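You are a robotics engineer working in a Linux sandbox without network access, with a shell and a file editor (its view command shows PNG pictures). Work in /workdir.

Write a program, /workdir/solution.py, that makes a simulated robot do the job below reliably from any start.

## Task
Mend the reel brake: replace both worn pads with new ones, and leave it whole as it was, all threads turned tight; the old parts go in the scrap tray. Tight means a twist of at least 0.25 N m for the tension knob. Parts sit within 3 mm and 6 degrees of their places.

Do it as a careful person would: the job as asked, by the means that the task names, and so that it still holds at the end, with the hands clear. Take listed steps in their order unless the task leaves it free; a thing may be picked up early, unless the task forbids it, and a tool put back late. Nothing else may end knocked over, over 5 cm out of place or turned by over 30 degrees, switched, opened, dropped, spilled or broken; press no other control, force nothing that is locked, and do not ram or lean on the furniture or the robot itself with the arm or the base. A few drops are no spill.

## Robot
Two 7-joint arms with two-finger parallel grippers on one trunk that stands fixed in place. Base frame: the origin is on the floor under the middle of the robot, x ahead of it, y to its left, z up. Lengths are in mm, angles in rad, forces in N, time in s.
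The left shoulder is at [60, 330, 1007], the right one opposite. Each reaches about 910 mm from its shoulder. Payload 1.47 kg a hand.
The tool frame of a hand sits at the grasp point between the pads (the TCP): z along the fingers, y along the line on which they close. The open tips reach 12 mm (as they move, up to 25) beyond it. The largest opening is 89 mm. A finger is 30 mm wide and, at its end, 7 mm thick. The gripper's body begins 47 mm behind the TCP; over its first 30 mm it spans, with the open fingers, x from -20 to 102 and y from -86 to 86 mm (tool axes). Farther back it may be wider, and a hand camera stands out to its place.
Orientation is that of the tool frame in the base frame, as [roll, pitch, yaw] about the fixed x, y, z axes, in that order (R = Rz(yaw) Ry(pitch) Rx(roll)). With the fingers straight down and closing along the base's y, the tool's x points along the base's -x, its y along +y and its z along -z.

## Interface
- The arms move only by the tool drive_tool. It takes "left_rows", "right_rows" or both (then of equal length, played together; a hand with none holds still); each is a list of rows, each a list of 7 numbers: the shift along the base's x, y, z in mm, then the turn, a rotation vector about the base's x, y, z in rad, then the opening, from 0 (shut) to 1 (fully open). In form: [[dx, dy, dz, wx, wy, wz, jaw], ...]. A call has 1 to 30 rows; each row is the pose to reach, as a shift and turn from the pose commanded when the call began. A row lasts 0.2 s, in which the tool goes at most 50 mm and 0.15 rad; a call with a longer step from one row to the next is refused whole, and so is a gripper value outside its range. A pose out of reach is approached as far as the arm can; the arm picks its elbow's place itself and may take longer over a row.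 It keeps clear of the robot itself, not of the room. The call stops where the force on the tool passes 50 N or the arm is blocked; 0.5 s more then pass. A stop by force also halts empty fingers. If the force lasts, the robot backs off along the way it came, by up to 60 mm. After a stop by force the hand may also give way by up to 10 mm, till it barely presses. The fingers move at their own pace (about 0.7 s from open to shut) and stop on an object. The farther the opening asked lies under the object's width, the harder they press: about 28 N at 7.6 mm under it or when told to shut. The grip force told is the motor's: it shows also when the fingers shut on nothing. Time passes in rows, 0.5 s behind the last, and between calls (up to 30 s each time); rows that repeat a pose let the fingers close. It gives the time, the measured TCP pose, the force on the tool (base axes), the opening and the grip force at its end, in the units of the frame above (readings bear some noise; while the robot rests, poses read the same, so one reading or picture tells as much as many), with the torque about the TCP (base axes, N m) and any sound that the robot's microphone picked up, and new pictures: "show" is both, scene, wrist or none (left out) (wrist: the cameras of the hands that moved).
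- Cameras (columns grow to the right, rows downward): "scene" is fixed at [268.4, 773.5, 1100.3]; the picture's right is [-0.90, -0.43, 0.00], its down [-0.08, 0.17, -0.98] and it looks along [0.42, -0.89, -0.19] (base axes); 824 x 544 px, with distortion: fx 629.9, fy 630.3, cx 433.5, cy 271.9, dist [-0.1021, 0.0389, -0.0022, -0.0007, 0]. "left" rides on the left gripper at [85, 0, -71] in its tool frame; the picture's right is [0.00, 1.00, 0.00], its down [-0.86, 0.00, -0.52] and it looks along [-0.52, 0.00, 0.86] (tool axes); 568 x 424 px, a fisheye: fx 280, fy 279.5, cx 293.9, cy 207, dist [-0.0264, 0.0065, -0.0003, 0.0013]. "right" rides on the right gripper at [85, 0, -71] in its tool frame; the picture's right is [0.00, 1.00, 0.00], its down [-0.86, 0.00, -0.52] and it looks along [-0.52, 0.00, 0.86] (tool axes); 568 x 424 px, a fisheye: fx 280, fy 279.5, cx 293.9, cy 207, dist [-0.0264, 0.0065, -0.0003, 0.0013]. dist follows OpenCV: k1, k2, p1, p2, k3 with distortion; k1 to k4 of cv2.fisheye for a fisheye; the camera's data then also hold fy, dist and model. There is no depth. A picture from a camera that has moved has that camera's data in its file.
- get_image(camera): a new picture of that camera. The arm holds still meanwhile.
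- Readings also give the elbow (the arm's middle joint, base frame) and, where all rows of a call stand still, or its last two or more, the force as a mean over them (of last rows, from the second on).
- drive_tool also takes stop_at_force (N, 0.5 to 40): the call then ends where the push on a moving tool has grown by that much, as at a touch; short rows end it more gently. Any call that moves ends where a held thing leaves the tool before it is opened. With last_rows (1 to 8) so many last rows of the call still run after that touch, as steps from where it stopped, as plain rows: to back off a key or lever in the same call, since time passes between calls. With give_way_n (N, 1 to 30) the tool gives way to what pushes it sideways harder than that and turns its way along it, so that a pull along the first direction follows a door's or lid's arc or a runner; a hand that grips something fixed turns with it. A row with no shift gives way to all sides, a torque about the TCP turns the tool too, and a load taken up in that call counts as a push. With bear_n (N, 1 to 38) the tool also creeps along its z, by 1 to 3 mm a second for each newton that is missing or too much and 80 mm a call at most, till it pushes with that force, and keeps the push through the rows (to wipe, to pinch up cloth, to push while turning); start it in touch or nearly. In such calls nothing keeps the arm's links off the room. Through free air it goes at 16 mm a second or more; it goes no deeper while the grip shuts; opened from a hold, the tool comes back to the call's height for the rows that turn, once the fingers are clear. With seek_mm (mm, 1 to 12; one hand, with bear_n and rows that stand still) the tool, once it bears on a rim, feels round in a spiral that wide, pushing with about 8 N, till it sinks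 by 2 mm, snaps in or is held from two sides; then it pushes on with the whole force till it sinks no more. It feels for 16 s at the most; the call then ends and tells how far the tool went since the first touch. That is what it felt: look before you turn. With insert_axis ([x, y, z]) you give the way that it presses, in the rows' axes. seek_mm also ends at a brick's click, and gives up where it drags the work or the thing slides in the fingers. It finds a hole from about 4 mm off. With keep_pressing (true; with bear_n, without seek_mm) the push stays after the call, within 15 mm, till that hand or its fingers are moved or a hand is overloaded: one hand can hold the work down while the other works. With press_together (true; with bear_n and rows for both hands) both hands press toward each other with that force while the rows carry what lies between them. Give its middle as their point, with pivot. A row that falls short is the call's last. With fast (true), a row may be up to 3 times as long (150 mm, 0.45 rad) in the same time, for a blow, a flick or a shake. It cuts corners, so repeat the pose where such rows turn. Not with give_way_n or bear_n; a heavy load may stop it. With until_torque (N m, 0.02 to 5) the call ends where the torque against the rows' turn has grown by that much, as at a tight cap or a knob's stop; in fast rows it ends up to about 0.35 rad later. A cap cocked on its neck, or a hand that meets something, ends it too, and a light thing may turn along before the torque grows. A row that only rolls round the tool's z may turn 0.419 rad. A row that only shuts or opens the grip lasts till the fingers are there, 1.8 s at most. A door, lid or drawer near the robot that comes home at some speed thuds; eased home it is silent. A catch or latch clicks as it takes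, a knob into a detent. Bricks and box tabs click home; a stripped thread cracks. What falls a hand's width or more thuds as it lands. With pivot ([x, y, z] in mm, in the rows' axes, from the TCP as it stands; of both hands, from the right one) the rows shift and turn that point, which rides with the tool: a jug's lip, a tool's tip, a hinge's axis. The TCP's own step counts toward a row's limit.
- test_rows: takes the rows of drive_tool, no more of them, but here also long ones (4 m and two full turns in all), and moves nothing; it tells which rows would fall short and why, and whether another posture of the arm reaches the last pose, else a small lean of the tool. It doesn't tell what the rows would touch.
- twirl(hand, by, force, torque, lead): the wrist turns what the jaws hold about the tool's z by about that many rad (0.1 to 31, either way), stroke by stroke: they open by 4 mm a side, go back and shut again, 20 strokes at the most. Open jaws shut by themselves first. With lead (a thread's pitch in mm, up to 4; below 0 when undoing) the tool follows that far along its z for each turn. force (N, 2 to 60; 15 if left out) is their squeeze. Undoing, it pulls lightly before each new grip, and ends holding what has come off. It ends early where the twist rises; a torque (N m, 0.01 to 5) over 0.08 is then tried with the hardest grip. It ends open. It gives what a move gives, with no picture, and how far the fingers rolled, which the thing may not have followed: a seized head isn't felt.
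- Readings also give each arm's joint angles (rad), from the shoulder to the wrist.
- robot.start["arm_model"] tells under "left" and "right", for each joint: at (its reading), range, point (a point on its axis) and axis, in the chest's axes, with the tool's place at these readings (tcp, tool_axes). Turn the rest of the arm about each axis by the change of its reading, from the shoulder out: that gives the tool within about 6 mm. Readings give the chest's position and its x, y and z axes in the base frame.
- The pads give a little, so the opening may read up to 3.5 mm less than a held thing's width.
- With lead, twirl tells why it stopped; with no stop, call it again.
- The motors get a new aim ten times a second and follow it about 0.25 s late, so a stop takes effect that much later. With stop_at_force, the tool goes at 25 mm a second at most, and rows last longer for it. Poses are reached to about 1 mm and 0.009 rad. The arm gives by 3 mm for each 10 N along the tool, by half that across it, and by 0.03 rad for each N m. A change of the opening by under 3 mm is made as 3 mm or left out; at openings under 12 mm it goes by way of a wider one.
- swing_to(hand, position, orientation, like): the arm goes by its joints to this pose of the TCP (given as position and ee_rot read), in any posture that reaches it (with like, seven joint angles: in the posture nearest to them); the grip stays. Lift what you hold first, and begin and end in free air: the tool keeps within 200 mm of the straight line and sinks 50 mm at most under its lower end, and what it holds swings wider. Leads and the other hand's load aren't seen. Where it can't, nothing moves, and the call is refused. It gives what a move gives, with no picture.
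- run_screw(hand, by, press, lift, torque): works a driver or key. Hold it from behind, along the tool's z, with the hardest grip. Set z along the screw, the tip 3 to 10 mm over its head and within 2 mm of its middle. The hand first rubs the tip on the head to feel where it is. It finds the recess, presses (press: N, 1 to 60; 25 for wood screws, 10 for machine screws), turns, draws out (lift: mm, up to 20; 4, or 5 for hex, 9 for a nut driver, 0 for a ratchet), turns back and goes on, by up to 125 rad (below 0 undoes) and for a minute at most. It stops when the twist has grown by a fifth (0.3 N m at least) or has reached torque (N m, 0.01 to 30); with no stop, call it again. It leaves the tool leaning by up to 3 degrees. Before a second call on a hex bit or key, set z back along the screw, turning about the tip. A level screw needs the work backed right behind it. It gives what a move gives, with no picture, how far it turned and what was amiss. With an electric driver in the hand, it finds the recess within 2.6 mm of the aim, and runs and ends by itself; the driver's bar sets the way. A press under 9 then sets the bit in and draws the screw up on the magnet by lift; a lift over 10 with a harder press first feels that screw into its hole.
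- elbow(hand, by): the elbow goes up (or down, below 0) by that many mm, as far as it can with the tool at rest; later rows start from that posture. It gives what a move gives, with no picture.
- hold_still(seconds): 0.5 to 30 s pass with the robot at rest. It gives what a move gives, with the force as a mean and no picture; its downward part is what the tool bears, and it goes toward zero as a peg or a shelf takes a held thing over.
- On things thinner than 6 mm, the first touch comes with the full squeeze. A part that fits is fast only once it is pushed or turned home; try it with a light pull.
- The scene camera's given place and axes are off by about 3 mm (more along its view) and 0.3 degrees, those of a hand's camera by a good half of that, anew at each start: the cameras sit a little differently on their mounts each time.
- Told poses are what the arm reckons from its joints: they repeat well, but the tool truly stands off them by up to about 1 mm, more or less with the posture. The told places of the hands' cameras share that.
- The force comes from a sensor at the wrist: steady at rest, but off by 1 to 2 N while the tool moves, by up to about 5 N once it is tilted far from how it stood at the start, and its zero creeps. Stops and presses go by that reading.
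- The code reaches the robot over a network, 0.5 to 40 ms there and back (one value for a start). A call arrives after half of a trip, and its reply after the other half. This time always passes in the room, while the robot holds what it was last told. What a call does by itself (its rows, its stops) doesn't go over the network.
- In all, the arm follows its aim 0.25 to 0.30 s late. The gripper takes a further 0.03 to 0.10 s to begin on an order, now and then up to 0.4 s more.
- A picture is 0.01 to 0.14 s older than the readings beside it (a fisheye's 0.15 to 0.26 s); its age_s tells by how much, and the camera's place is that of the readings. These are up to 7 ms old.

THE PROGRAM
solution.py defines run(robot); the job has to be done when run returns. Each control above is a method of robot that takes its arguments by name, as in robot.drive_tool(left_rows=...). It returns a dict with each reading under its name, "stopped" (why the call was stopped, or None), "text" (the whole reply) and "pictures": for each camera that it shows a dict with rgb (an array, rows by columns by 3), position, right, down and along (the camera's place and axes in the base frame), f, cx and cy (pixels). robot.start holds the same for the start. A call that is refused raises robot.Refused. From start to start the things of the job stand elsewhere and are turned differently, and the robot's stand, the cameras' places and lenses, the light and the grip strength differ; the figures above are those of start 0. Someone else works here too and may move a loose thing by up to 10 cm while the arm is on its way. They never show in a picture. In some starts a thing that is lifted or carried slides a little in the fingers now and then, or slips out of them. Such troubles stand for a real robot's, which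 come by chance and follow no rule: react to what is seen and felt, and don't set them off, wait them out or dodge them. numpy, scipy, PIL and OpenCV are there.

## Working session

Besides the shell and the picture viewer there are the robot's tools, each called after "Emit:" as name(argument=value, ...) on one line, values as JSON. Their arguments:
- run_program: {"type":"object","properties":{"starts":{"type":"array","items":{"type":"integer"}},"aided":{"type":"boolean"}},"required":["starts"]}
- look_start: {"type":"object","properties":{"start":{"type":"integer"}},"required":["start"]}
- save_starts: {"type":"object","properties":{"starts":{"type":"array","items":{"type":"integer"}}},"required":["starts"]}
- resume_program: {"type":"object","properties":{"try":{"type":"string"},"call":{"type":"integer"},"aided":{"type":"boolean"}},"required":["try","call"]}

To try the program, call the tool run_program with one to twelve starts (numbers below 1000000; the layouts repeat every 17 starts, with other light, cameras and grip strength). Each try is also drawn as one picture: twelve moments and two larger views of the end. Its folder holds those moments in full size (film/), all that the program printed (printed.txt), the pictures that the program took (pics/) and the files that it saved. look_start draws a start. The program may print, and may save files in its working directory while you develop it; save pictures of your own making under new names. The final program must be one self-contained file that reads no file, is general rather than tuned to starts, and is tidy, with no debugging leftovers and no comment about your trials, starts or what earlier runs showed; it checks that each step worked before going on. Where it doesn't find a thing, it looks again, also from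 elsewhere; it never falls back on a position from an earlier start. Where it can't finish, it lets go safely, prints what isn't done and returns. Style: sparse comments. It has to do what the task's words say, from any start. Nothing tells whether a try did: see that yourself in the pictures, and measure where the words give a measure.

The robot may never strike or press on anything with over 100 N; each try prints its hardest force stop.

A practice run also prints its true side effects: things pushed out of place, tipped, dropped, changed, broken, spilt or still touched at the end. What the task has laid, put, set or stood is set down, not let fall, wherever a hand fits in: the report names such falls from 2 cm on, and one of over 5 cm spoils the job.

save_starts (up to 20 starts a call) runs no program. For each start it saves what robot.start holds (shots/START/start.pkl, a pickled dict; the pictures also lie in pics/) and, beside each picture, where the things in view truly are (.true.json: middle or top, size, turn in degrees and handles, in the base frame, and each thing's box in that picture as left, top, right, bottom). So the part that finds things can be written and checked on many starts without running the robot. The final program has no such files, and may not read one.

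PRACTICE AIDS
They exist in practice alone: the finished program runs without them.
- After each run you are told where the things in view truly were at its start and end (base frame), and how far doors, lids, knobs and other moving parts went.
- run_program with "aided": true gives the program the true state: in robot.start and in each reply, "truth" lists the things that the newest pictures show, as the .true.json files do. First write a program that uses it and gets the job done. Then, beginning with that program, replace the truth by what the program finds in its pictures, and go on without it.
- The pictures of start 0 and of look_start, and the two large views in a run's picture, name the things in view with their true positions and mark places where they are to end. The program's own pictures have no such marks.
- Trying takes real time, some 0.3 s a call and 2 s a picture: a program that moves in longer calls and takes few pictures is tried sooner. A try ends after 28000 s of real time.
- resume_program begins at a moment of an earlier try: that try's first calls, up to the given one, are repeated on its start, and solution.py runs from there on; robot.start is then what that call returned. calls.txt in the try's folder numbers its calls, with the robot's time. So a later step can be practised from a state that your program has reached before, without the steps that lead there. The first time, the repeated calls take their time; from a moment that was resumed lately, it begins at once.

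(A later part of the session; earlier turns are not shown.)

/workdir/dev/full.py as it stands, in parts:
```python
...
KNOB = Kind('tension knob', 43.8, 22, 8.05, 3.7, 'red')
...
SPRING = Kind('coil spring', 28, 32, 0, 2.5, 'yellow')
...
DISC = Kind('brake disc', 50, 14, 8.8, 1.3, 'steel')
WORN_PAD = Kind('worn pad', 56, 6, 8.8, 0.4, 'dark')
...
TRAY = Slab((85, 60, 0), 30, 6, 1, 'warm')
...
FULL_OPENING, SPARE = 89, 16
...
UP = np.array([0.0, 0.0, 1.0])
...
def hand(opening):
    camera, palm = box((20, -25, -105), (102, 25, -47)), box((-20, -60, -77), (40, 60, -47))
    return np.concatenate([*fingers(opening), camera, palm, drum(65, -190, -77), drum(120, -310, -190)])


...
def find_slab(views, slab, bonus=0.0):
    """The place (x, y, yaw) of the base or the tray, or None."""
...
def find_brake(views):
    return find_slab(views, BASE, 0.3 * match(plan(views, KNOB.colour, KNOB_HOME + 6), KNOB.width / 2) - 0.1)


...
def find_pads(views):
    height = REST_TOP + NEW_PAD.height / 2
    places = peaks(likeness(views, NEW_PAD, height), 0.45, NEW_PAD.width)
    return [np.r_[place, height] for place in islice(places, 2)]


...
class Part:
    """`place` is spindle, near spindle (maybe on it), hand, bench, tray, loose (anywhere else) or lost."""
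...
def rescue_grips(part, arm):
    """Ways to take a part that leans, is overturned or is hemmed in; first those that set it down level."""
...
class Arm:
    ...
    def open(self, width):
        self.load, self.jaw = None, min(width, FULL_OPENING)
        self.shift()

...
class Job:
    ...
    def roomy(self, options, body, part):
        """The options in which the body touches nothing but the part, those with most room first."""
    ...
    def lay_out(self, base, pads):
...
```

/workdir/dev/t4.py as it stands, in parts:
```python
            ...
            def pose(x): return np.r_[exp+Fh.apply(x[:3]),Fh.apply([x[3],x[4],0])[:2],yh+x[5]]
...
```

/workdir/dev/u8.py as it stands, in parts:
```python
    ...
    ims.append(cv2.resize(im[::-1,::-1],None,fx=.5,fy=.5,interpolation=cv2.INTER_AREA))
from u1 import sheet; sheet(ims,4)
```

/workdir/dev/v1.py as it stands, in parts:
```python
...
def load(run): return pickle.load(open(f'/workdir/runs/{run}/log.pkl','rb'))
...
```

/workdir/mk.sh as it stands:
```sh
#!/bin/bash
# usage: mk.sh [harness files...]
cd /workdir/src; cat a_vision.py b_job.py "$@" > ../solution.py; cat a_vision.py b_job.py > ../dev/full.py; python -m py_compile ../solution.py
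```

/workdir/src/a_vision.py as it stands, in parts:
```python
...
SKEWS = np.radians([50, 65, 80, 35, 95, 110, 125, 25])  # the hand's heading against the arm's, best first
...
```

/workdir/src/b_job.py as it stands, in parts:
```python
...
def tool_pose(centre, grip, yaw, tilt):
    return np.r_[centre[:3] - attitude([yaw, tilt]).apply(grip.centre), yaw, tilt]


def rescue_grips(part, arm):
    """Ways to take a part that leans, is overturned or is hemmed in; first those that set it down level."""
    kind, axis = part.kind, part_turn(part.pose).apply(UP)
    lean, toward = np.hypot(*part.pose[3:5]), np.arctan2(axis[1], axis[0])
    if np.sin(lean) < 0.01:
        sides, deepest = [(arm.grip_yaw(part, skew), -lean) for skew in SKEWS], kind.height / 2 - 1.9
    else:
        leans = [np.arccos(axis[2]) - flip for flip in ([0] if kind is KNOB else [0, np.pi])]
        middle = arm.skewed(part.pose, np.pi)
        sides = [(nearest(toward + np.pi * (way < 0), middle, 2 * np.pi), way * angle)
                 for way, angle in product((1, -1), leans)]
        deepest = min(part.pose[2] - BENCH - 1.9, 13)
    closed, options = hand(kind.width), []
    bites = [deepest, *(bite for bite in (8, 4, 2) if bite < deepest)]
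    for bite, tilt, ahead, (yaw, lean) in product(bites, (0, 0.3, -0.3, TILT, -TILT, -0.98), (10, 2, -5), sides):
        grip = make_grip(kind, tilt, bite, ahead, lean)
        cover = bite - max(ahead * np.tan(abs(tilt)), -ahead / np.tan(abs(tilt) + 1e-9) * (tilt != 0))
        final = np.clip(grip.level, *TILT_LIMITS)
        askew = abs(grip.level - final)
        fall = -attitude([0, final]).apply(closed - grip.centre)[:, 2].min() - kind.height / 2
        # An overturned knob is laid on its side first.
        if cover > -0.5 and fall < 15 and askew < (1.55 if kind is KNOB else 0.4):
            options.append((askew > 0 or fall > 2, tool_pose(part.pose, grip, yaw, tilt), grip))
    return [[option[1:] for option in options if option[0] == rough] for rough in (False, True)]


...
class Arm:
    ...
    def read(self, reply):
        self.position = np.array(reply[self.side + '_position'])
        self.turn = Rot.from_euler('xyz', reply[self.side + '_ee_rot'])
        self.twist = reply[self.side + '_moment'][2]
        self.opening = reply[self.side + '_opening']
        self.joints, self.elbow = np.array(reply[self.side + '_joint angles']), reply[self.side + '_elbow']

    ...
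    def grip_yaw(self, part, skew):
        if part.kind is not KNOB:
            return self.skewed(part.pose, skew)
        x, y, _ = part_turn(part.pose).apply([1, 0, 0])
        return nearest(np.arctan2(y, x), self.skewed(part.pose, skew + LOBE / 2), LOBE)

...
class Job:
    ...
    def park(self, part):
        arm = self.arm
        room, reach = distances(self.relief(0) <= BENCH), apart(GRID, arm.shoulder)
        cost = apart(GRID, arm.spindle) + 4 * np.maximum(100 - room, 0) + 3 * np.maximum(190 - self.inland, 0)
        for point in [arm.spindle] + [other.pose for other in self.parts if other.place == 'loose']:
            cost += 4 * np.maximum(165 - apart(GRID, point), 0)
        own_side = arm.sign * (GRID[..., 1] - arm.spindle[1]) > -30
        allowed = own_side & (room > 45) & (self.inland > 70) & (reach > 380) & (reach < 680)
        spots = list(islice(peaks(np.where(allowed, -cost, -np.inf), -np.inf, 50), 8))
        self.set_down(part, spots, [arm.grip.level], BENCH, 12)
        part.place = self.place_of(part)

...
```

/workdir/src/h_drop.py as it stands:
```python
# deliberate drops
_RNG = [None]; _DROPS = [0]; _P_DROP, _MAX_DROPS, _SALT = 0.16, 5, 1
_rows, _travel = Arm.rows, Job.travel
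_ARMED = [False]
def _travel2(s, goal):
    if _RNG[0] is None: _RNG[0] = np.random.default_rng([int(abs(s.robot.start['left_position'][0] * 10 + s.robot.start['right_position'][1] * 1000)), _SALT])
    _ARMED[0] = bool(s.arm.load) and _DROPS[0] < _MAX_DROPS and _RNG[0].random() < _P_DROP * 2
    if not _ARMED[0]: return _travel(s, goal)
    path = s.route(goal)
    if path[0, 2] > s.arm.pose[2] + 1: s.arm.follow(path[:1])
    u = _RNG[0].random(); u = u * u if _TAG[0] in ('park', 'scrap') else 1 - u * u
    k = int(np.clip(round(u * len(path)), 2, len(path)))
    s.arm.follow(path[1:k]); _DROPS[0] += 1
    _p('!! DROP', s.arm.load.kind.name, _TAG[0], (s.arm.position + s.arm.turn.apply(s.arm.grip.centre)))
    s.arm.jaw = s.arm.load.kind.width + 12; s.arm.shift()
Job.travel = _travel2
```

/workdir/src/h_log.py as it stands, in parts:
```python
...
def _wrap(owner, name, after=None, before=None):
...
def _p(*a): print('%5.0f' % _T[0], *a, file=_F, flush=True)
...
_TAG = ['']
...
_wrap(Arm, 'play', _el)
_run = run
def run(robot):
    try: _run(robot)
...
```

View /workdir/pics/z.png

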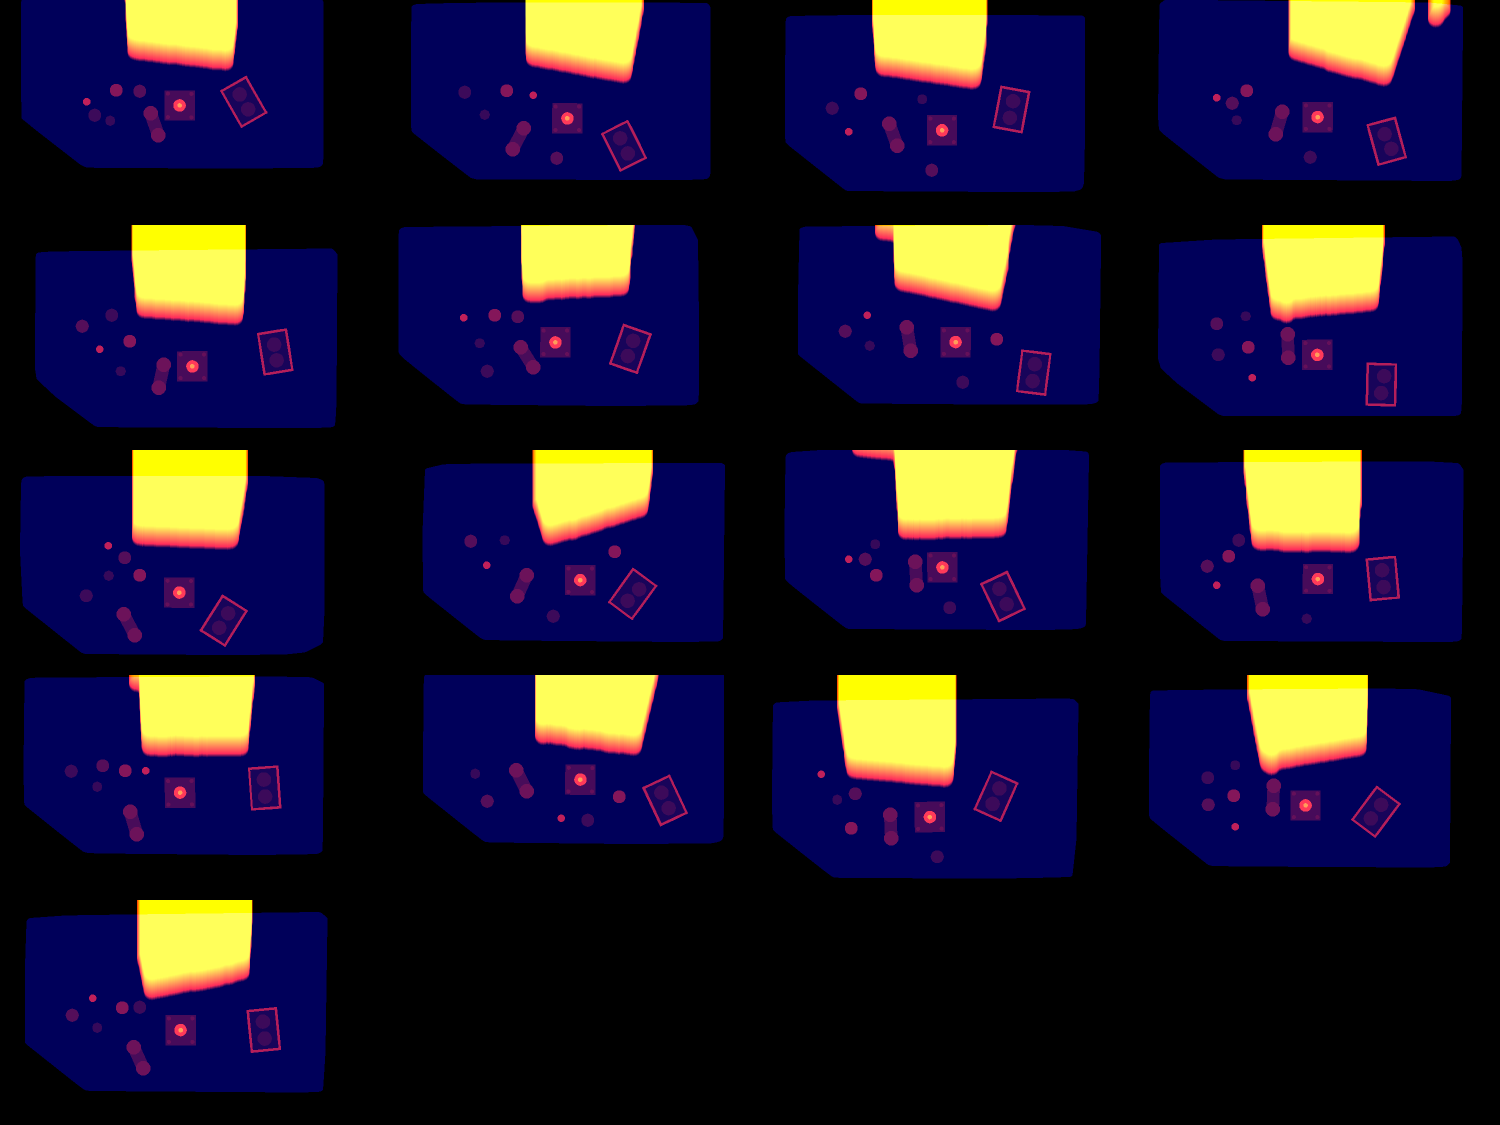

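```bash
cd /workdir && sed -i 's/3 \* np.maximum(190 - self.inland, 0)/7 * np.maximum(170 - self.inland, 0)/' src/b_job.py && ./mk.sh && cd dev && sed -i 's/sheet(ims,4)/sheet([cv2.resize(i,None,fx=.6,fy=.6,interpolation=cv2.INTER_AREA) for i in ims],5)/' u8.py && python u8.py | grep -E 'FAIL|m2|m6 disc:l[^5]' | cut -c1-160
```

```text
6 -589.0 knob:r50/0.0/m12 collar:l50/0.6/m12 spring:l50/0.6/m12 plate:l50/0.6/m12 pad:r35/0.2/m6 disc:l35/0.6/m12 pad:r125/0.2/m6 pad[50. 65. 80.] pad[50. 65. 8
8 -483.0 knob:l50/0.0/m12 collar:l50/0.6/m12 spring:l50/0.6/m12 plate:l50/0.6/m12 pad:r110/0.4/m6 disc:l80/0.6/m12 pad:r65/0.2/m6 pad[50. 65. 80.] pad[50. 65. 8
10 -541.0 knob:l50/0.0/m12 collar:l50/0.6/m12 spring:l50/0.6/m12 plate:l50/0.6/m12 pad:r25/0.4/m6 disc:l125/0.6/m12 pad:r25/0.2/m6 pad[50. 65. 80.] pad[50. 65. 
```

View /workdir/pics/z.png

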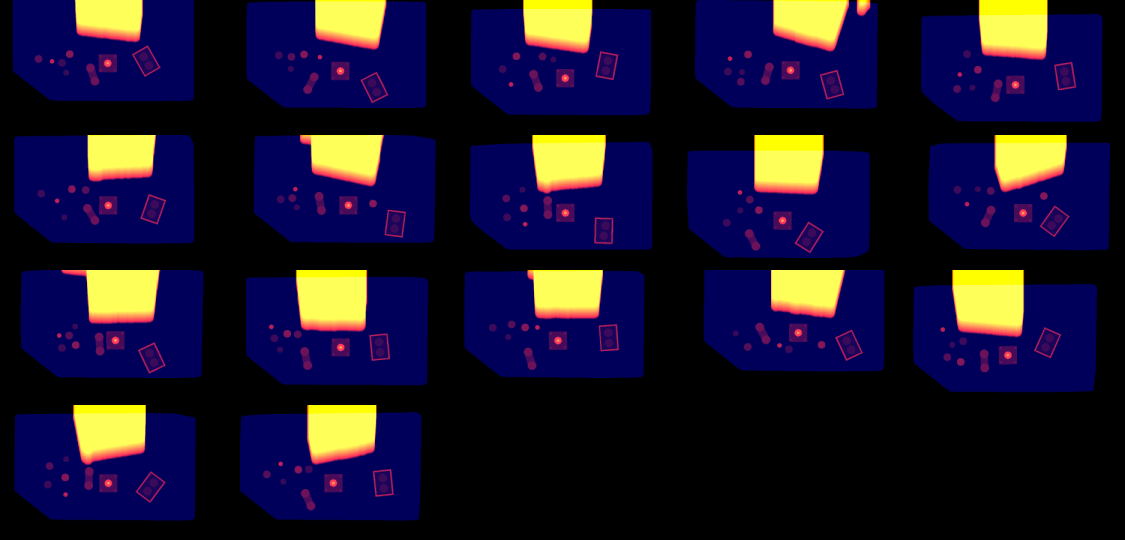

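```bash
cd /workdir/dev && cat > w5.py <<'EOF'
import sys,pickle,time; sys.path.insert(0,'/workdir/dev')
from full import *
np.set_printoptions(precision=2,suppress=True,linewidth=200)
class Stub:
    Refused=KeyError
    def __init__(s,st): s.start=st
st=pickle.load(open('/workdir/shots/9/start.pkl','rb')); J=Job(Stub(st))
V=J.left.views+J.right.views
base,J.tray,pads=find_brake(V),find_slab(V,TRAY),find_pads(V); J.lay_out(base,pads)
def test(name,kind,pose):
    part=Part(kind,pose[:3],'loose'); part.pose=np.array(pose,float); J.parts.append(part)
    t=time.process_time(); out=[]
    for o in rescue_grips(part,J.right):
        r=list(J.roomy(o,hand(kind.width+SPARE),part)); out.append((len(o),len(r),[(round(float(p[4]),2),round(float(g.level),2)) for p,g in r[:2]]))
    J.parts.pop(); print(name,out,'%.1fs'%(time.process_time()-t))
test('inverted',KNOB,[640,-350,751,np.pi,0,.3])
test('160',KNOB,[640,-350,757.7,2.8,0,.3])
test('side',KNOB,[640,-350,762,1.57,0,.3])
test('spring side',SPRING,[640,-350,754,1.57,0,.3])
test('disc edge',DISC,[640,-350,765,1.57,0,.3])
def lean(dirv,a): return np.cross(UP,dirv)[:2]*a
T=Rot.from_rotvec(UP*J.tray[2])
for d,half in (([0,1,0],60),([0,-1,0],60),([1,0,0],85),([-1,0,0],85)):
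    n=T.apply(d)
    for a in (0.56,0.9,1.25):
        zc=740+28*np.sin(a)+3*np.cos(a); off=(770-zc)/np.tan(a)+3/np.sin(a)
        test('outside %s %.2f'%(d,a),WORN_PAD,[*(J.tray[:2]+n[:2]*(half+off)),zc,*lean(n,a),0])
T=Rot.from_rotvec(UP*base[2])
for d in ([0,1,0],[0,-1,0],[1,0,0],[-1,0,0]):
    n=T.apply(d)
    test('on base '+str(d),WORN_PAD,[*(base[:2]+n[:2]*53),755,0,0,0])
    test('by base '+str(d),WORN_PAD,[*(base[:2]+n[:2]*89),743,0,0,0])
    test('lean base '+str(d),WORN_PAD,[*(base[:2]+n[:2]*76),750.5,*lean(n,.27),0])
    test('spring on base '+str(d),SPRING,[*(base[:2]+n[:2]*40),766,*(n[:2]*1.57),0])
EOF
python w5.py
```

```text
inverted [(0, 0, []), (48, 48, [(0.63, -2.51), (0.63, -2.51)])] 0.1s
160 [(0, 0, []), (25, 25, [(0.3, -2.5), (0.63, -2.17)])] 0.0s
side [(0, 0, []), (84, 78, [(0.0, 1.57), (0.0, -1.57)])] 0.0s
spring side [(10, 5, [(0.63, -0.94), (-0.98, 0.59)]), (48, 39, [(0.3, -1.27), (0.3, -1.27)])] 0.0s
disc edge [(0, 0, []), (34, 26, [(0.3, -1.27), (0.3, -1.27)])] 0.0s
outside [0, 1, 0] 0.56 [(9, 8, [(-0.3, -0.86), (-0.3, -0.86)]), (67, 45, [(0.3, 0.86), (-0.3, -0.86)])] 0.0s
outside [0, 1, 0] 0.90 [(2, 0, []), (53, 7, [(0.63, -0.27), (-0.63, 0.27)])] 0.0s
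outside [0, 1, 0] 1.25 [(0, 0, []), (34, 7, [(0.3, -0.95), (-0.3, 0.95)])] 0.0s
outside [0, -1, 0] 0.56 [(9, 9, [(0.63, 0.07), (-0.63, -0.07)]), (67, 53, [(0.3, 0.86), (-0.3, -0.86)])] 0.0s
outside [0, -1, 0] 0.90 [(2, 2, [(-0.98, -0.08), (-0.98, -0.08)]), (53, 9, [(0.63, -0.27), (-0.63, 0.27)])] 0.0s
outside [0, -1, 0] 1.25 [(0, 0, []), (34, 11, [(0.3, -0.95), (-0.3, 0.95)])] 0.0s
outside [1, 0, 0] 0.56 [(9, 9, [(0.63, 0.07), (-0.63, -0.07)]), (67, 53, [(0.3, 0.86), (-0.3, -0.86)])] 0.0s
outside [1, 0, 0] 0.90 [(2, 2, [(-0.98, -0.08), (-0.98, -0.08)]), (53, 7, [(0.63, -0.27), (-0.63, 0.27)])] 0.0s
outside [1, 0, 0] 1.25 [(0, 0, []), (34, 9, [(0.63, -0.62), (-0.63, 0.62)])] 0.0s
outside [-1, 0, 0] 0.56 [(9, 9, [(0.63, 0.07), (-0.63, -0.07)]), (67, 53, [(0.3, 0.86), (-0.3, -0.86)])] 0.0s
outside [-1, 0, 0] 0.90 [(2, 2, [(-0.98, -0.08), (-0.98, -0.08)]), (53, 7, [(0.63, -0.27), (-0.63, 0.27)])] 0.0s
outside [-1, 0, 0] 1.25 [(0, 0, []), (34, 9, [(0.63, -0.62), (-0.63, 0.62)])] 0.0s
on base [0, 1, 0] [(56, 0, []), (0, 0, [])] 0.0s
by base [0, 1, 0] [(56, 0, []), (0, 0, [])] 0.0s
lean base [0, 1, 0] [(17, 0, []), (79, 0, [])] 0.0s
spring on base [0, 1, 0] [(10, 0, []), (48, 0, [])] 0.0s
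on base [0, -1, 0] [(56, 0, []), (0, 0, [])] 0.0s
by base [0, -1, 0] [(56, 1, [(-0.63, -0.63)]), (0, 0, [])] 0.0s
lean base [0, -1, 0] [(17, 6, [(0.3, 0.03), (0.63, 0.36)]), (79, 15, [(0.63, 0.36), (-0.98, -0.71)])] 0.0s
spring on base [0, -1, 0] [(10, 0, []), (48, 0, [])] 0.0s
on base [1, 0, 0] [(56, 1, [(0.63, 0.63)]), (0, 0, [])] 0.0s
by base [1, 0, 0] [(56, 2, [(0.3, 0.3), (0.3, 0.3)]), (0, 0, [])] 0.0s
lean base [1, 0, 0] [(17, 3, [(0.3, 0.03), (0.3, 0.03)]), (79, 4, [(-0.63, -0.36), (-0.63, -0.36)])] 0.0s
spring on base [1, 0, 0] [(10, 0, []), (48, 0, [])] 0.0s
on base [-1, 0, 0] [(56, 0, []), (0, 0, [])] 0.0s
by base [-1, 0, 0] [(56, 5, [(-0.63, -0.63), (-0.63, -0.63)]), (0, 0, [])] 0.0s
lean base [-1, 0, 0] [(17, 4, [(0.3, 0.03), (-0.98, -0.71)]), (79, 8, [(-0.98, -0.71), (-0.63, -0.36)])] 0.0s
spring on base [-1, 0, 0] [(10, 0, []), (48, 0, [])] 0.0s
```

```bash
cd /workdir && python - <<'EOF'
p='src/b_job.py'; s=open(p).read()
def rep(a,b):
    global s
    assert s.count(a)==1,(s.count(a),a)
    s=s.replace(a,b)
rep("""        sides, deepest = [(arm.grip_yaw(part, skew), -lean) for skew in SKEWS], kind.height / 2 - 1.9
""","""        sides = [(arm.grip_yaw(part, skew), -lean) for skew in np.r_[SKEWS, np.radians(np.arange(140, 340, 12))]]
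        deepest = kind.height / 2 - 1.9
""")
rep("""            options.append((askew > 0 or fall > 2, tool_pose(part.pose, grip, yaw, tilt), grip))
    return [[option[1:] for option in options if option[0] == rough] for rough in (False, True)]
""","""            grades[np.digitize(fall + 15 * askew, (2, 8, 16))].append((tool_pose(part.pose, grip, yaw, tilt), grip))
    return grades
""")
rep("closed, options = hand(kind.width), []\n    bites","closed, grades = hand(kind.width), [[], [], [], []]\n    bites")
rep('''"""Ways to take a part that leans, is overturned or is hemmed in; first those that set it down level."""''',
    '''"""Ways to take a part that leans, is overturned or is hemmed in, graded by how gently it can be set down."""''')
open(p,'w').write(s)
EOF
./mk.sh; cd dev; python w5.py | grep -v outside | cut -c1-200
```

```text
inverted [(0, 0, []), (0, 0, []), (0, 0, []), (150, 76, [(0.63, -2.51), (0.63, -2.51)])] 0.2s
160 [(0, 0, []), (0, 0, []), (0, 0, []), (25, 25, [(0.3, -2.5), (0.63, -2.17)])] 0.0s
side [(0, 0, []), (9, 9, [(0.63, -0.94), (-0.63, 0.94)]), (45, 45, [(0.3, -1.27), (-0.3, 1.27)]), (30, 24, [(0.0, 1.57), (0.0, -1.57)])] 0.0s
spring side [(14, 9, [(0.63, -0.94), (-0.63, 0.94)]), (26, 19, [(0.3, -1.27), (0.3, -1.27)]), (18, 16, [(0.3, -1.27), (0.3, -1.27)]), (0, 0, [])] 0.0s
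disc edge [(0, 0, []), (10, 5, [(0.63, -0.94), (-0.98, 0.59)]), (20, 17, [(-0.63, 0.94), (-0.63, 0.94)]), (4, 4, [(0.3, -1.27), (0.3, -1.27)])] 0.0s
on base [0, 1, 0] [(175, 0, []), (0, 0, []), (0, 0, []), (0, 0, [])] 0.1s
by base [0, 1, 0] [(175, 0, []), (0, 0, []), (0, 0, []), (0, 0, [])] 0.1s
lean base [0, 1, 0] [(17, 0, []), (57, 0, []), (22, 0, []), (0, 0, [])] 0.1s
spring on base [0, 1, 0] [(14, 0, []), (26, 0, []), (18, 0, []), (0, 0, [])] 0.1s
on base [0, -1, 0] [(175, 3, [(0.63, 0.63), (0.63, 0.63)]), (0, 0, []), (0, 0, []), (0, 0, [])] 0.1s
by base [0, -1, 0] [(175, 10, [(0.63, 0.63), (0.63, 0.63)]), (0, 0, []), (0, 0, []), (0, 0, [])] 0.1s
lean base [0, -1, 0] [(17, 6, [(0.3, 0.03), (0.63, 0.36)]), (57, 15, [(0.63, 0.36), (-0.98, -0.71)]), (22, 0, []), (0, 0, [])] 0.1s
spring on base [0, -1, 0] [(14, 0, []), (26, 0, []), (18, 0, []), (0, 0, [])] 0.1s
on base [1, 0, 0] [(175, 1, [(0.63, 0.63)]), (0, 0, []), (0, 0, []), (0, 0, [])] 0.1s
by base [1, 0, 0] [(175, 7, [(0.3, 0.3), (-0.63, -0.63)]), (0, 0, []), (0, 0, []), (0, 0, [])] 0.1s
lean base [1, 0, 0] [(17, 3, [(0.3, 0.03), (0.3, 0.03)]), (57, 4, [(-0.63, -0.36), (-0.63, -0.36)]), (22, 0, []), (0, 0, [])] 0.1s
spring on base [1, 0, 0] [(14, 0, []), (26, 0, []), (18, 0, []), (0, 0, [])] 0.1s
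on base [-1, 0, 0] [(175, 5, [(0.63, 0.63), (0.63, 0.63)]), (0, 0, []), (0, 0, []), (0, 0, [])] 0.1s
by base [-1, 0, 0] [(175, 8, [(-0.63, -0.63), (-0.63, -0.63)]), (0, 0, []), (0, 0, []), (0, 0, [])] 0.1s
lean base [-1, 0, 0] [(17, 4, [(0.3, 0.03), (-0.98, -0.71)]), (57, 8, [(-0.98, -0.71), (-0.63, -0.36)]), (22, 0, []), (0, 0, [])] 0.1s
spring on base [-1, 0, 0] [(14, 0, []), (26, 0, []), (18, 0, []), (0, 0, [])] 0.1s
```

```bash
cd /workdir && sed -i 's/_SALT = 0.16, 5, 1/_SALT = 0.16, 5, 2/; s/_RNG\[0\].random() < _P_DROP \* 2/_RNG[0].random() < (0.55 if s.arm.load.kind is KNOB and _DROPS[0] < 2 else _P_DROP * 2)/' src/h_drop.py && python - <<'EOF'
p='/workdir/src/h_log.py'; s=open(p).read()
s=s.replace("_run = run\n","_wrap(Arm, 'tuck', lambda r, s: s.side == 'right' and abs(_J3[0] - s.joints[2]) > 0.01 and _p('   tuck', _TAG[0], np.degrees([_J3[0], s.joints[2]]), s.elbow, 'e', s.position - s.pose[:3]), lambda s: _J3.__setitem__(0, s.joints[2]))\n_J3 = [0]\n_run = run\n")
open(p,'w').write(s)
EOF
./mk.sh h_log.py h_drop.py
```

```text
(no output)
```

Emit:
run_program(starts=[0,1,2,3,5,6,8,9,10,12,15,16], aided=true)

```text
start 0: the program ran to its end; ended at 401 s after 276 calls; force stops 0; side effects: none; picture: runs/022_start0/film.png
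truly, at the start (base frame, mm): brake pad middle [559.0, 165.0, 755.0], turned -72.0 degrees; brake disc middle [680.0, 80.0, 811.0], turned -90.0 degrees; brake pad middle [648.0, 195.0, 755.0], turned -72.0 degrees; pressure plate middle [680.0, 80.0, 829.0], turned -90.0 degrees; coil spring middle [680.0, 80.0, 850.0], turned -90.0 degrees; spring collar middle [680.0, 80.0, 870.0], turned -90.0 degrees; tension knob middle [680.0, 80.0, 886.0], turned -90.0 degrees; worn pad middle [680.0, 80.0, 801.0], turned -90.0 degrees; worn pad middle [680.0, 80.0, 821.0], turned -90.0 degrees; scrap tray top [694.0, -178.0, 744.0], turned -62.0 degrees
truly, at the end (base frame, mm): brake pad middle [559.0, 165.0, 755.0], turned -72.0 degrees; brake disc middle [680.0, 80.0, 811.0], turned -90.0 degrees; brake pad middle [648.0, 195.0, 755.0], turned -72.0 degrees; pressure plate middle [680.0, 80.0, 829.0], turned -90.0 degrees; coil spring middle [680.0, 80.0, 850.0], turned -90.0 degrees; spring collar middle [680.0, 80.0, 870.0], turned -90.0 degrees; tension knob middle [896.0, 662.0, 751.0], turned 13.0 degrees; worn pad middle [680.0, 80.0, 801.0], turned -90.0 degrees; worn pad middle [680.0, 80.0, 821.0], turned -90.0 degrees; scrap tray top [694.0, -178.0, 744.0], turned -62.0 degrees; pad rest middle [603.0, 180.0, 746.0], turned -72.0 degrees; scrap tray middle [694.0, -178.0, 755.0], turned -62.0 degrees
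Stopped: it is nowhere to be seen
Not done: tension knob to the bench; spring collar to the bench; coil spring to the bench; pressure plate to the bench; worn pad to the tray; brake disc to the bench; worn pad to the tray; new pad to the spindle; brake disc to the spindle; new pad to the spindle; pressure plate to the spindle; coil spring to the spindle; spring collar to the spindle; tension knob to the spindle

start 1: the program ran to its end; ended at 1185 s after 797 calls; force stops 0; side effects: none; picture: runs/022_start1/film.png
truly, at the start (base frame, mm): brake pad middle [506.0, 250.0, 755.0], turned -118.0 degrees; brake disc middle [630.0, 30.0, 811.0], turned -90.0 degrees; brake pad middle [588.0, 205.0, 755.0], turned -118.0 degrees; pressure plate middle [630.0, 30.0, 829.0], turned -90.0 degrees; coil spring middle [630.0, 30.0, 850.0], turned -90.0 degrees; spring collar middle [630.0, 30.0, 870.0], turned -90.0 degrees; tension knob middle [630.0, 30.0, 886.0], turned -90.0 degrees; worn pad middle [630.0, 30.0, 801.0], turned -90.0 degrees; worn pad middle [630.0, 30.0, 821.0], turned -90.0 degrees; scrap tray top [519.0, -201.0, 744.0], turned -63.0 degrees
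truly, at the end (base frame, mm): brake pad middle [630.0, 30.0, 801.0], turned -135.0 degrees; brake disc middle [630.0, 30.0, 811.0], turned -90.0 degrees; brake pad middle [630.0, 30.0, 821.0], turned -132.0 degrees; pressure plate middle [630.0, 30.0, 829.0], turned -90.0 degrees; coil spring middle [630.0, 31.0, 850.0], turned -90.0 degrees; spring collar middle [630.0, 30.0, 870.0], turned -95.0 degrees; tension knob middle [630.0, 30.0, 886.0], turned -36.0 degrees; worn pad middle [546.0, -186.0, 747.0], turned -125.0 degrees; worn pad middle [486.0, -217.0, 747.0], turned -89.0 degrees; scrap tray top [519.0, -201.0, 744.0], turned -63.0 degrees; scrap tray middle [519.0, -201.0, 755.0], turned -63.0 degrees; pad rest middle [547.0, 228.0, 746.0], turned -118.0 degrees
The brake is mended.

start 2: the program ran to its end; ended at 811 s after 537 calls; force stops 0; side effects: none; picture: runs/022_start2/film.png
truly, at the start (base frame, mm): brake pad middle [519.0, 210.0, 755.0], turned -70.0 degrees; brake disc middle [580.0, 30.0, 811.0], turned -90.0 degrees; brake pad middle [607.0, 242.0, 755.0], turned -70.0 degrees; pressure plate middle [580.0, 30.0, 829.0], turned -90.0 degrees; coil spring middle [580.0, 30.0, 850.0], turned -90.0 degrees; spring collar middle [580.0, 30.0, 870.0], turned -90.0 degrees; tension knob middle [580.0, 30.0, 886.0], turned -90.0 degrees; worn pad middle [580.0, 30.0, 801.0], turned -90.0 degrees; worn pad middle [580.0, 30.0, 821.0], turned -90.0 degrees; scrap tray top [667.0, -252.0, 744.0], turned -100.0 degrees
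truly, at the end (base frame, mm): brake pad middle [580.0, 30.0, 821.0], turned -86.0 degrees; brake disc middle [580.0, 30.0, 811.0], turned -92.0 degrees; brake pad middle [580.0, 30.0, 801.0], turned -93.0 degrees; pressure plate middle [580.0, 30.0, 829.0], turned -91.0 degrees; coil spring middle [580.0, 31.0, 850.0], turned -91.0 degrees; spring collar middle [580.0, 30.0, 870.0], turned -92.0 degrees; tension knob middle [580.0, 30.0, 886.0], turned -150.0 degrees; worn pad middle [629.0, -198.0, 767.0], turned -157.0 degrees; worn pad middle [633.0, -244.0, 747.0], turned -129.0 degrees; scrap tray top [668.0, -251.0, 744.0], turned -101.0 degrees; pad rest middle [563.0, 226.0, 746.0], turned -70.0 degrees; scrap tray middle [668.0, -251.0, 755.0], turned -101.0 degrees
The brake is mended.

start 3: the program ran to its end; ended at 894 s after 580 calls; force stops 0; side effects: none; picture: runs/022_start3/film.png
truly, at the start (base frame, mm): brake pad middle [563.0, 198.0, 755.0], turned -106.0 degrees; brake disc middle [630.0, 30.0, 811.0], turned -90.0 degrees; brake pad middle [654.0, 172.0, 755.0], turned -106.0 degrees; pressure plate middle [630.0, 30.0, 829.0], turned -90.0 degrees; coil spring middle [630.0, 30.0, 850.0], turned -90.0 degrees; spring collar middle [630.0, 30.0, 870.0], turned -90.0 degrees; tension knob middle [630.0, 30.0, 886.0], turned -90.0 degrees; worn pad middle [630.0, 30.0, 801.0], turned -90.0 degrees; worn pad middle [630.0, 30.0, 821.0], turned -90.0 degrees; scrap tray top [534.0, -250.0, 744.0], turned -75.0 degrees; pad rest middle [608.0, 185.0, 746.0], turned -106.0 degrees
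truly, at the end (base frame, mm): brake pad middle [630.0, 30.0, 821.0], turned -116.0 degrees; brake disc middle [630.0, 30.0, 811.0], turned -91.0 degrees; brake pad middle [630.0, 30.0, 801.0], turned -117.0 degrees; pressure plate middle [630.0, 30.0, 829.0], turned 132.0 degrees; coil spring middle [631.0, 29.0, 850.0], turned -97.0 degrees; spring collar middle [630.0, 30.0, 870.0], turned -91.0 degrees; tension knob middle [630.0, 30.0, 886.0], turned 151.0 degrees; worn pad middle [563.0, -241.0, 747.0], turned -61.0 degrees; worn pad middle [502.0, -268.0, 747.0], turned -110.0 degrees; scrap tray top [534.0, -248.0, 744.0], turned -74.0 degrees; scrap tray middle [534.0, -248.0, 755.0], turned -74.0 degrees; pad rest middle [612.0, 191.0, 746.0], turned -102.0 degrees
The brake is mended.

start 5: the program ran to its end; ended at 1010 s after 695 calls; force stops 0; side effects: none; picture: runs/022_start5/film.png
truly, at the start (base frame, mm): brake pad middle [532.0, 169.0, 755.0], turned -58.0 degrees; brake disc middle [630.0, 80.0, 811.0], turned -90.0 degrees; brake pad middle [612.0, 219.0, 755.0], turned -58.0 degrees; pressure plate middle [630.0, 80.0, 829.0], turned -90.0 degrees; coil spring middle [630.0, 80.0, 850.0], turned -90.0 degrees; spring collar middle [630.0, 80.0, 870.0], turned -90.0 degrees; tension knob middle [630.0, 80.0, 886.0], turned -90.0 degrees; worn pad middle [630.0, 80.0, 801.0], turned -90.0 degrees; worn pad middle [630.0, 80.0, 821.0], turned -90.0 degrees; scrap tray top [607.0, -221.0, 744.0], turned -109.0 degrees
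truly, at the end (base frame, mm): brake pad middle [630.0, 80.0, 821.0], turned -61.0 degrees; brake disc middle [630.0, 80.0, 811.0], turned 57.0 degrees; brake pad middle [630.0, 80.0, 801.0], turned -69.0 degrees; pressure plate middle [630.0, 80.0, 829.0], turned -90.0 degrees; coil spring middle [629.0, 81.0, 850.0], turned -90.0 degrees; spring collar middle [630.0, 80.0, 870.0], turned 74.0 degrees; tension knob middle [630.0, 80.0, 886.0], turned -85.0 degrees; worn pad middle [640.0, -233.0, 747.0], turned 57.0 degrees; worn pad middle [574.0, -209.0, 747.0], turned -135.0 degrees; scrap tray top [607.0, -217.0, 744.0], turned -109.0 degrees; scrap tray middle [607.0, -217.0, 755.0], turned -109.0 degrees; pad rest middle [572.0, 194.0, 746.0], turned -58.0 degrees
The brake is mended.

start 6: the program ran to its end; ended at 871 s after 562 calls; force stops 0; side effects: none; picture: runs/022_start6/film.png
truly, at the start (base frame, mm): brake pad middle [595.0, 158.0, 755.0], turned -80.0 degrees; brake disc middle [630.0, -20.0, 811.0], turned -90.0 degrees; brake pad middle [688.0, 175.0, 755.0], turned -80.0 degrees; pressure plate middle [630.0, -20.0, 829.0], turned -90.0 degrees; coil spring middle [630.0, -20.0, 850.0], turned -90.0 degrees; spring collar middle [630.0, -20.0, 870.0], turned -90.0 degrees; tension knob middle [630.0, -20.0, 886.0], turned -90.0 degrees; worn pad middle [630.0, -20.0, 801.0], turned -90.0 degrees; worn pad middle [630.0, -20.0, 821.0], turned -90.0 degrees; scrap tray top [508.0, -333.0, 744.0], turned -97.0 degrees
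truly, at the end (base frame, mm): 
Stopped: the fingers did not shut on it
Not done: brake disc to the spindle; new pad to the spindle; pressure plate to the spindle; coil spring to the spindle; spring collar to the spindle; tension knob to the spindle

start 8: the program ran to its end; ended at 709 s after 505 calls; force stops 0; side effects: brake worn was dropped, not set down; picture: runs/022_start8/film.png
truly, at the start (base frame, mm): brake pad middle [362.0, 260.0, 755.0], turned -63.0 degrees; brake disc middle [530.0, 80.0, 811.0], turned -90.0 degrees; brake pad middle [445.0, 303.0, 755.0], turned -63.0 degrees; pressure plate middle [530.0, 80.0, 829.0], turned -90.0 degrees; coil spring middle [530.0, 80.0, 850.0], turned -90.0 degrees; spring collar middle [530.0, 80.0, 870.0], turned -90.0 degrees; tension knob middle [530.0, 80.0, 886.0], turned -90.0 degrees; worn pad middle [530.0, 80.0, 801.0], turned -90.0 degrees; worn pad middle [530.0, 80.0, 821.0], turned -90.0 degrees; scrap tray top [418.0, -96.0, 744.0], turned -124.0 degrees; scrap tray middle [418.0, -96.0, 755.0], turned -124.0 degrees; pad rest middle [403.0, 281.0, 746.0], turned -63.0 degrees; reel brake leaflet middle [803.0, 57.0, 873.0], turned -93.0 degrees
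truly, at the end (base frame, mm): brake pad middle [362.0, 260.0, 755.0], turned -63.0 degrees; brake disc middle [667.0, 300.0, 747.0], turned -82.0 degrees; brake pad middle [445.0, 303.0, 755.0], turned -63.0 degrees; pressure plate middle [518.0, 452.0, 745.0], turned -48.0 degrees; coil spring middle [715.0, 367.0, 756.0], turned -59.0 degrees; spring collar middle [596.0, 362.0, 744.0], turned -59.0 degrees; tension knob middle [598.0, 237.0, 751.0], turned -179.0 degrees; worn pad middle [463.0, -36.0, 761.0], turned -76.0 degrees; worn pad middle [391.0, -77.0, 747.0], turned -34.0 degrees; scrap tray top [418.0, -96.0, 744.0], turned -124.0 degrees; pad rest middle [403.0, 281.0, 746.0], turned -63.0 degrees; scrap tray middle [418.0, -96.0, 755.0], turned -124.0 degrees
Stopped: the fingers cannot get at it
Not done: worn pad to the tray; new pad to the spindle; brake disc to the spindle; new pad to the spindle; pressure plate to the spindle; coil spring to the spindle; spring collar to the spindle; tension knob to the spindle

start 9: the program ran to its end; ended at 466 s after 368 calls; force stops 0; side effects: none; picture: runs/022_start9/film.png
truly, at the start (base frame, mm): brake pad middle [515.0, 232.0, 755.0], turned -115.0 degrees; brake disc middle [580.0, -20.0, 811.0], turned -90.0 degrees; brake pad middle [600.0, 193.0, 755.0], turned -115.0 degrees; pressure plate middle [580.0, -20.0, 829.0], turned -90.0 degrees; coil spring middle [580.0, -20.0, 850.0], turned -90.0 degrees; spring collar middle [580.0, -20.0, 870.0], turned -90.0 degrees; tension knob middle [580.0, -20.0, 886.0], turned -90.0 degrees; worn pad middle [580.0, -20.0, 801.0], turned -90.0 degrees; worn pad middle [580.0, -20.0, 821.0], turned -90.0 degrees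; scrap tray top [526.0, -231.0, 744.0], turned -126.0 degrees; scrap tray middle [526.0, -231.0, 755.0], turned -126.0 degrees; pad rest middle [558.0, 212.0, 746.0], turned -115.0 degrees
truly, at the end (base frame, mm): brake pad middle [515.0, 232.0, 755.0], turned -115.0 degrees; brake disc middle [580.0, -20.0, 811.0], turned -90.0 degrees; brake pad middle [600.0, 193.0, 755.0], turned -115.0 degrees; pressure plate middle [580.0, -20.0, 829.0], turned -90.0 degrees; coil spring middle [580.0, -20.0, 850.0], turned -90.0 degrees; spring collar middle [580.0, -20.0, 870.0], turned -90.0 degrees; tension knob middle [894.0, -424.0, 751.0], turned -89.0 degrees; worn pad middle [580.0, -20.0, 801.0], turned -90.0 degrees; worn pad middle [580.0, -20.0, 821.0], turned -90.0 degrees; scrap tray top [526.0, -231.0, 744.0], turned -126.0 degrees; scrap tray middle [526.0, -231.0, 755.0], turned -126.0 degrees; pad rest middle [558.0, 212.0, 746.0], turned -115.0 degrees
Stopped: it is not on the spindle
Not done: tension knob to the bench; spring collar to the bench; coil spring to the bench; pressure plate to the bench; worn pad to the tray; brake disc to the bench; worn pad to the tray; new pad to the spindle; brake disc to the spindle; new pad to the spindle; pressure plate to the spindle; coil spring to the spindle; spring collar to the spindle; tension knob to the spindle

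start 10: the program ran to its end; ended at 1278 s after 860 calls; force stops 0; side effects: none; picture: runs/022_start10/film.png
truly, at the start (base frame, mm): brake pad middle [560.0, 132.0, 755.0], turned -87.0 degrees; brake disc middle [630.0, 30.0, 811.0], turned -90.0 degrees; brake pad middle [654.0, 138.0, 755.0], turned -87.0 degrees; pressure plate middle [630.0, 30.0, 829.0], turned -90.0 degrees; coil spring middle [630.0, 30.0, 850.0], turned -90.0 degrees; spring collar middle [630.0, 30.0, 870.0], turned -90.0 degrees; tension knob middle [630.0, 30.0, 886.0], turned -90.0 degrees; worn pad middle [630.0, 30.0, 801.0], turned -90.0 degrees; worn pad middle [630.0, 30.0, 821.0], turned -90.0 degrees; scrap tray top [514.0, -214.0, 744.0], turned -65.0 degrees
truly, at the end (base frame, mm): brake pad middle [630.0, 30.0, 821.0], turned -92.0 degrees; brake disc middle [630.0, 30.0, 811.0], turned -91.0 degrees; brake pad middle [630.0, 30.0, 801.0], turned 50.0 degrees; pressure plate middle [630.0, 30.0, 829.0], turned -92.0 degrees; coil spring middle [630.0, 31.0, 850.0], turned -91.0 degrees; spring collar middle [630.0, 30.0, 870.0], turned -71.0 degrees; tension knob middle [631.0, 254.0, 762.0], turned 138.0 degrees; worn pad middle [545.0, -201.0, 747.0], turned -125.0 degrees; worn pad middle [498.0, -242.0, 747.0], turned -31.0 degrees; scrap tray top [515.0, -214.0, 744.0], turned -65.0 degrees; scrap tray middle [515.0, -214.0, 755.0], turned -65.0 degrees; pad rest middle [606.0, 135.0, 746.0], turned -87.0 degrees
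Stopped: it is not where it was
Not done: tension knob to the spindle

start 12: the program ran to its end; ended at 633 s after 402 calls; force stops 0; side effects: none; picture: runs/022_start12/film.png
truly, at the start (base frame, mm): brake pad middle [464.0, 253.0, 755.0], turned -73.0 degrees; brake disc middle [630.0, 80.0, 811.0], turned -90.0 degrees; brake pad middle [554.0, 281.0, 755.0], turned -73.0 degrees; pressure plate middle [630.0, 80.0, 829.0], turned -90.0 degrees; coil spring middle [630.0, 80.0, 850.0], turned -90.0 degrees; spring collar middle [630.0, 80.0, 870.0], turned -90.0 degrees; tension knob middle [630.0, 80.0, 886.0], turned -90.0 degrees; worn pad middle [630.0, 80.0, 801.0], turned -90.0 degrees; worn pad middle [630.0, 80.0, 821.0], turned -90.0 degrees; scrap tray top [651.0, -262.0, 744.0], turned -86.0 degrees; pad rest middle [509.0, 267.0, 746.0], turned -73.0 degrees
truly, at the end (base frame, mm): brake pad middle [464.0, 253.0, 755.0], turned -73.0 degrees; brake disc middle [630.0, 80.0, 811.0], turned -90.0 degrees; brake pad middle [554.0, 281.0, 755.0], turned -73.0 degrees; pressure plate middle [630.0, 80.0, 829.0], turned -90.0 degrees; coil spring middle [630.0, 80.0, 850.0], turned -90.0 degrees; spring collar middle [630.0, 80.0, 870.0], turned -90.0 degrees; tension knob middle [666.0, 395.0, 762.0], turned -29.0 degrees; worn pad middle [630.0, 80.0, 801.0], turned -90.0 degrees; worn pad middle [630.0, 80.0, 821.0], turned -90.0 degrees; scrap tray top [651.0, -262.0, 744.0], turned -86.0 degrees; pad rest middle [509.0, 267.0, 746.0], turned -73.0 degrees; scrap tray middle [651.0, -262.0, 755.0], turned -86.0 degrees
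Stopped: it is nowhere to be seen
Not done: tension knob to the bench; spring collar to the bench; coil spring to the bench; pressure plate to the bench; worn pad to the tray; brake disc to the bench; worn pad to the tray; new pad to the spindle; brake disc to the spindle; new pad to the spindle; pressure plate to the spindle; coil spring to the spindle; spring collar to the spindle; tension knob to the spindle

start 15: the program ran to its end; ended at 962 s after 651 calls; force stops 0; side effects: none; picture: runs/022_start15/film.png
truly, at the start (base frame, mm): brake pad middle [564.0, 212.0, 755.0], turned -93.0 degrees; brake disc middle [580.0, 80.0, 811.0], turned -90.0 degrees; brake pad middle [658.0, 208.0, 755.0], turned -93.0 degrees; pressure plate middle [580.0, 80.0, 829.0], turned -90.0 degrees; coil spring middle [580.0, 80.0, 850.0], turned -90.0 degrees; spring collar middle [580.0, 80.0, 870.0], turned -90.0 degrees; tension knob middle [580.0, 80.0, 886.0], turned -90.0 degrees; worn pad middle [580.0, 80.0, 801.0], turned -90.0 degrees; worn pad middle [580.0, 80.0, 821.0], turned -90.0 degrees; scrap tray top [555.0, -203.0, 744.0], turned -127.0 degrees; pad rest middle [611.0, 210.0, 746.0], turned -93.0 degrees
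truly, at the end (base frame, mm): brake pad middle [580.0, 81.0, 801.0], turned 79.0 degrees; brake disc middle [580.0, 80.0, 811.0], turned -53.0 degrees; brake pad middle [581.0, 80.0, 821.0], turned -32.0 degrees; pressure plate middle [580.0, 80.0, 829.0], turned -91.0 degrees; coil spring middle [581.0, 81.0, 850.0], turned -90.0 degrees; spring collar middle [580.0, 80.0, 870.0], turned -90.0 degrees; tension knob middle [580.0, 80.0, 886.0], turned -147.0 degrees; worn pad middle [579.0, -225.0, 747.0], turned -86.0 degrees; worn pad middle [526.0, -182.0, 747.0], turned -41.0 degrees; scrap tray top [554.0, -201.0, 744.0], turned -126.0 degrees; scrap tray middle [554.0, -201.0, 755.0], turned -126.0 degrees; pad rest middle [610.0, 210.0, 746.0], turned -93.0 degrees
The brake is mended.

start 16: the program ran to its end; ended at 1558 s after 1082 calls; force stops 0; side effects: none; picture: runs/022_start16/film.png
truly, at the start (base frame, mm): brake pad middle [427.0, 229.0, 755.0], turned -66.0 degrees; brake disc middle [580.0, 80.0, 811.0], turned -90.0 degrees; brake pad middle [512.0, 268.0, 755.0], turned -66.0 degrees; pressure plate middle [580.0, 80.0, 829.0], turned -90.0 degrees; coil spring middle [580.0, 80.0, 850.0], turned -90.0 degrees; spring collar middle [580.0, 80.0, 870.0], turned -90.0 degrees; tension knob middle [580.0, 80.0, 886.0], turned -90.0 degrees; worn pad middle [580.0, 80.0, 801.0], turned -90.0 degrees; worn pad middle [580.0, 80.0, 821.0], turned -90.0 degrees; scrap tray top [580.0, -255.0, 744.0], turned -85.0 degrees; pad rest middle [469.0, 249.0, 746.0], turned -66.0 degrees
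truly, at the end (base frame, mm): brake pad middle [427.0, 229.0, 755.0], turned -66.0 degrees; brake disc middle [673.0, 184.0, 765.0], turned -107.0 degrees; brake pad middle [580.0, 80.0, 801.0], turned -76.0 degrees; pressure plate middle [730.0, 446.0, 745.0], turned -55.0 degrees; coil spring middle [678.0, 270.0, 756.0], turned -130.0 degrees; spring collar middle [543.0, 426.0, 744.0], turned -54.0 degrees; tension knob middle [647.0, 352.0, 751.0], turned -141.0 degrees; worn pad middle [555.0, -272.0, 747.0], turned -113.0 degrees; worn pad middle [614.0, -253.0, 747.0], turned -122.0 degrees; scrap tray top [582.0, -256.0, 744.0], turned -85.0 degrees; scrap tray middle [582.0, -256.0, 755.0], turned -85.0 degrees; pad rest middle [469.0, 249.0, 746.0], turned -66.0 degrees
Stopped: the fingers cannot get at it
Not done: brake disc to the spindle; new pad to the spindle; pressure plate to the spindle; coil spring to the spindle; spring collar to the spindle; tension knob to the spindle
```

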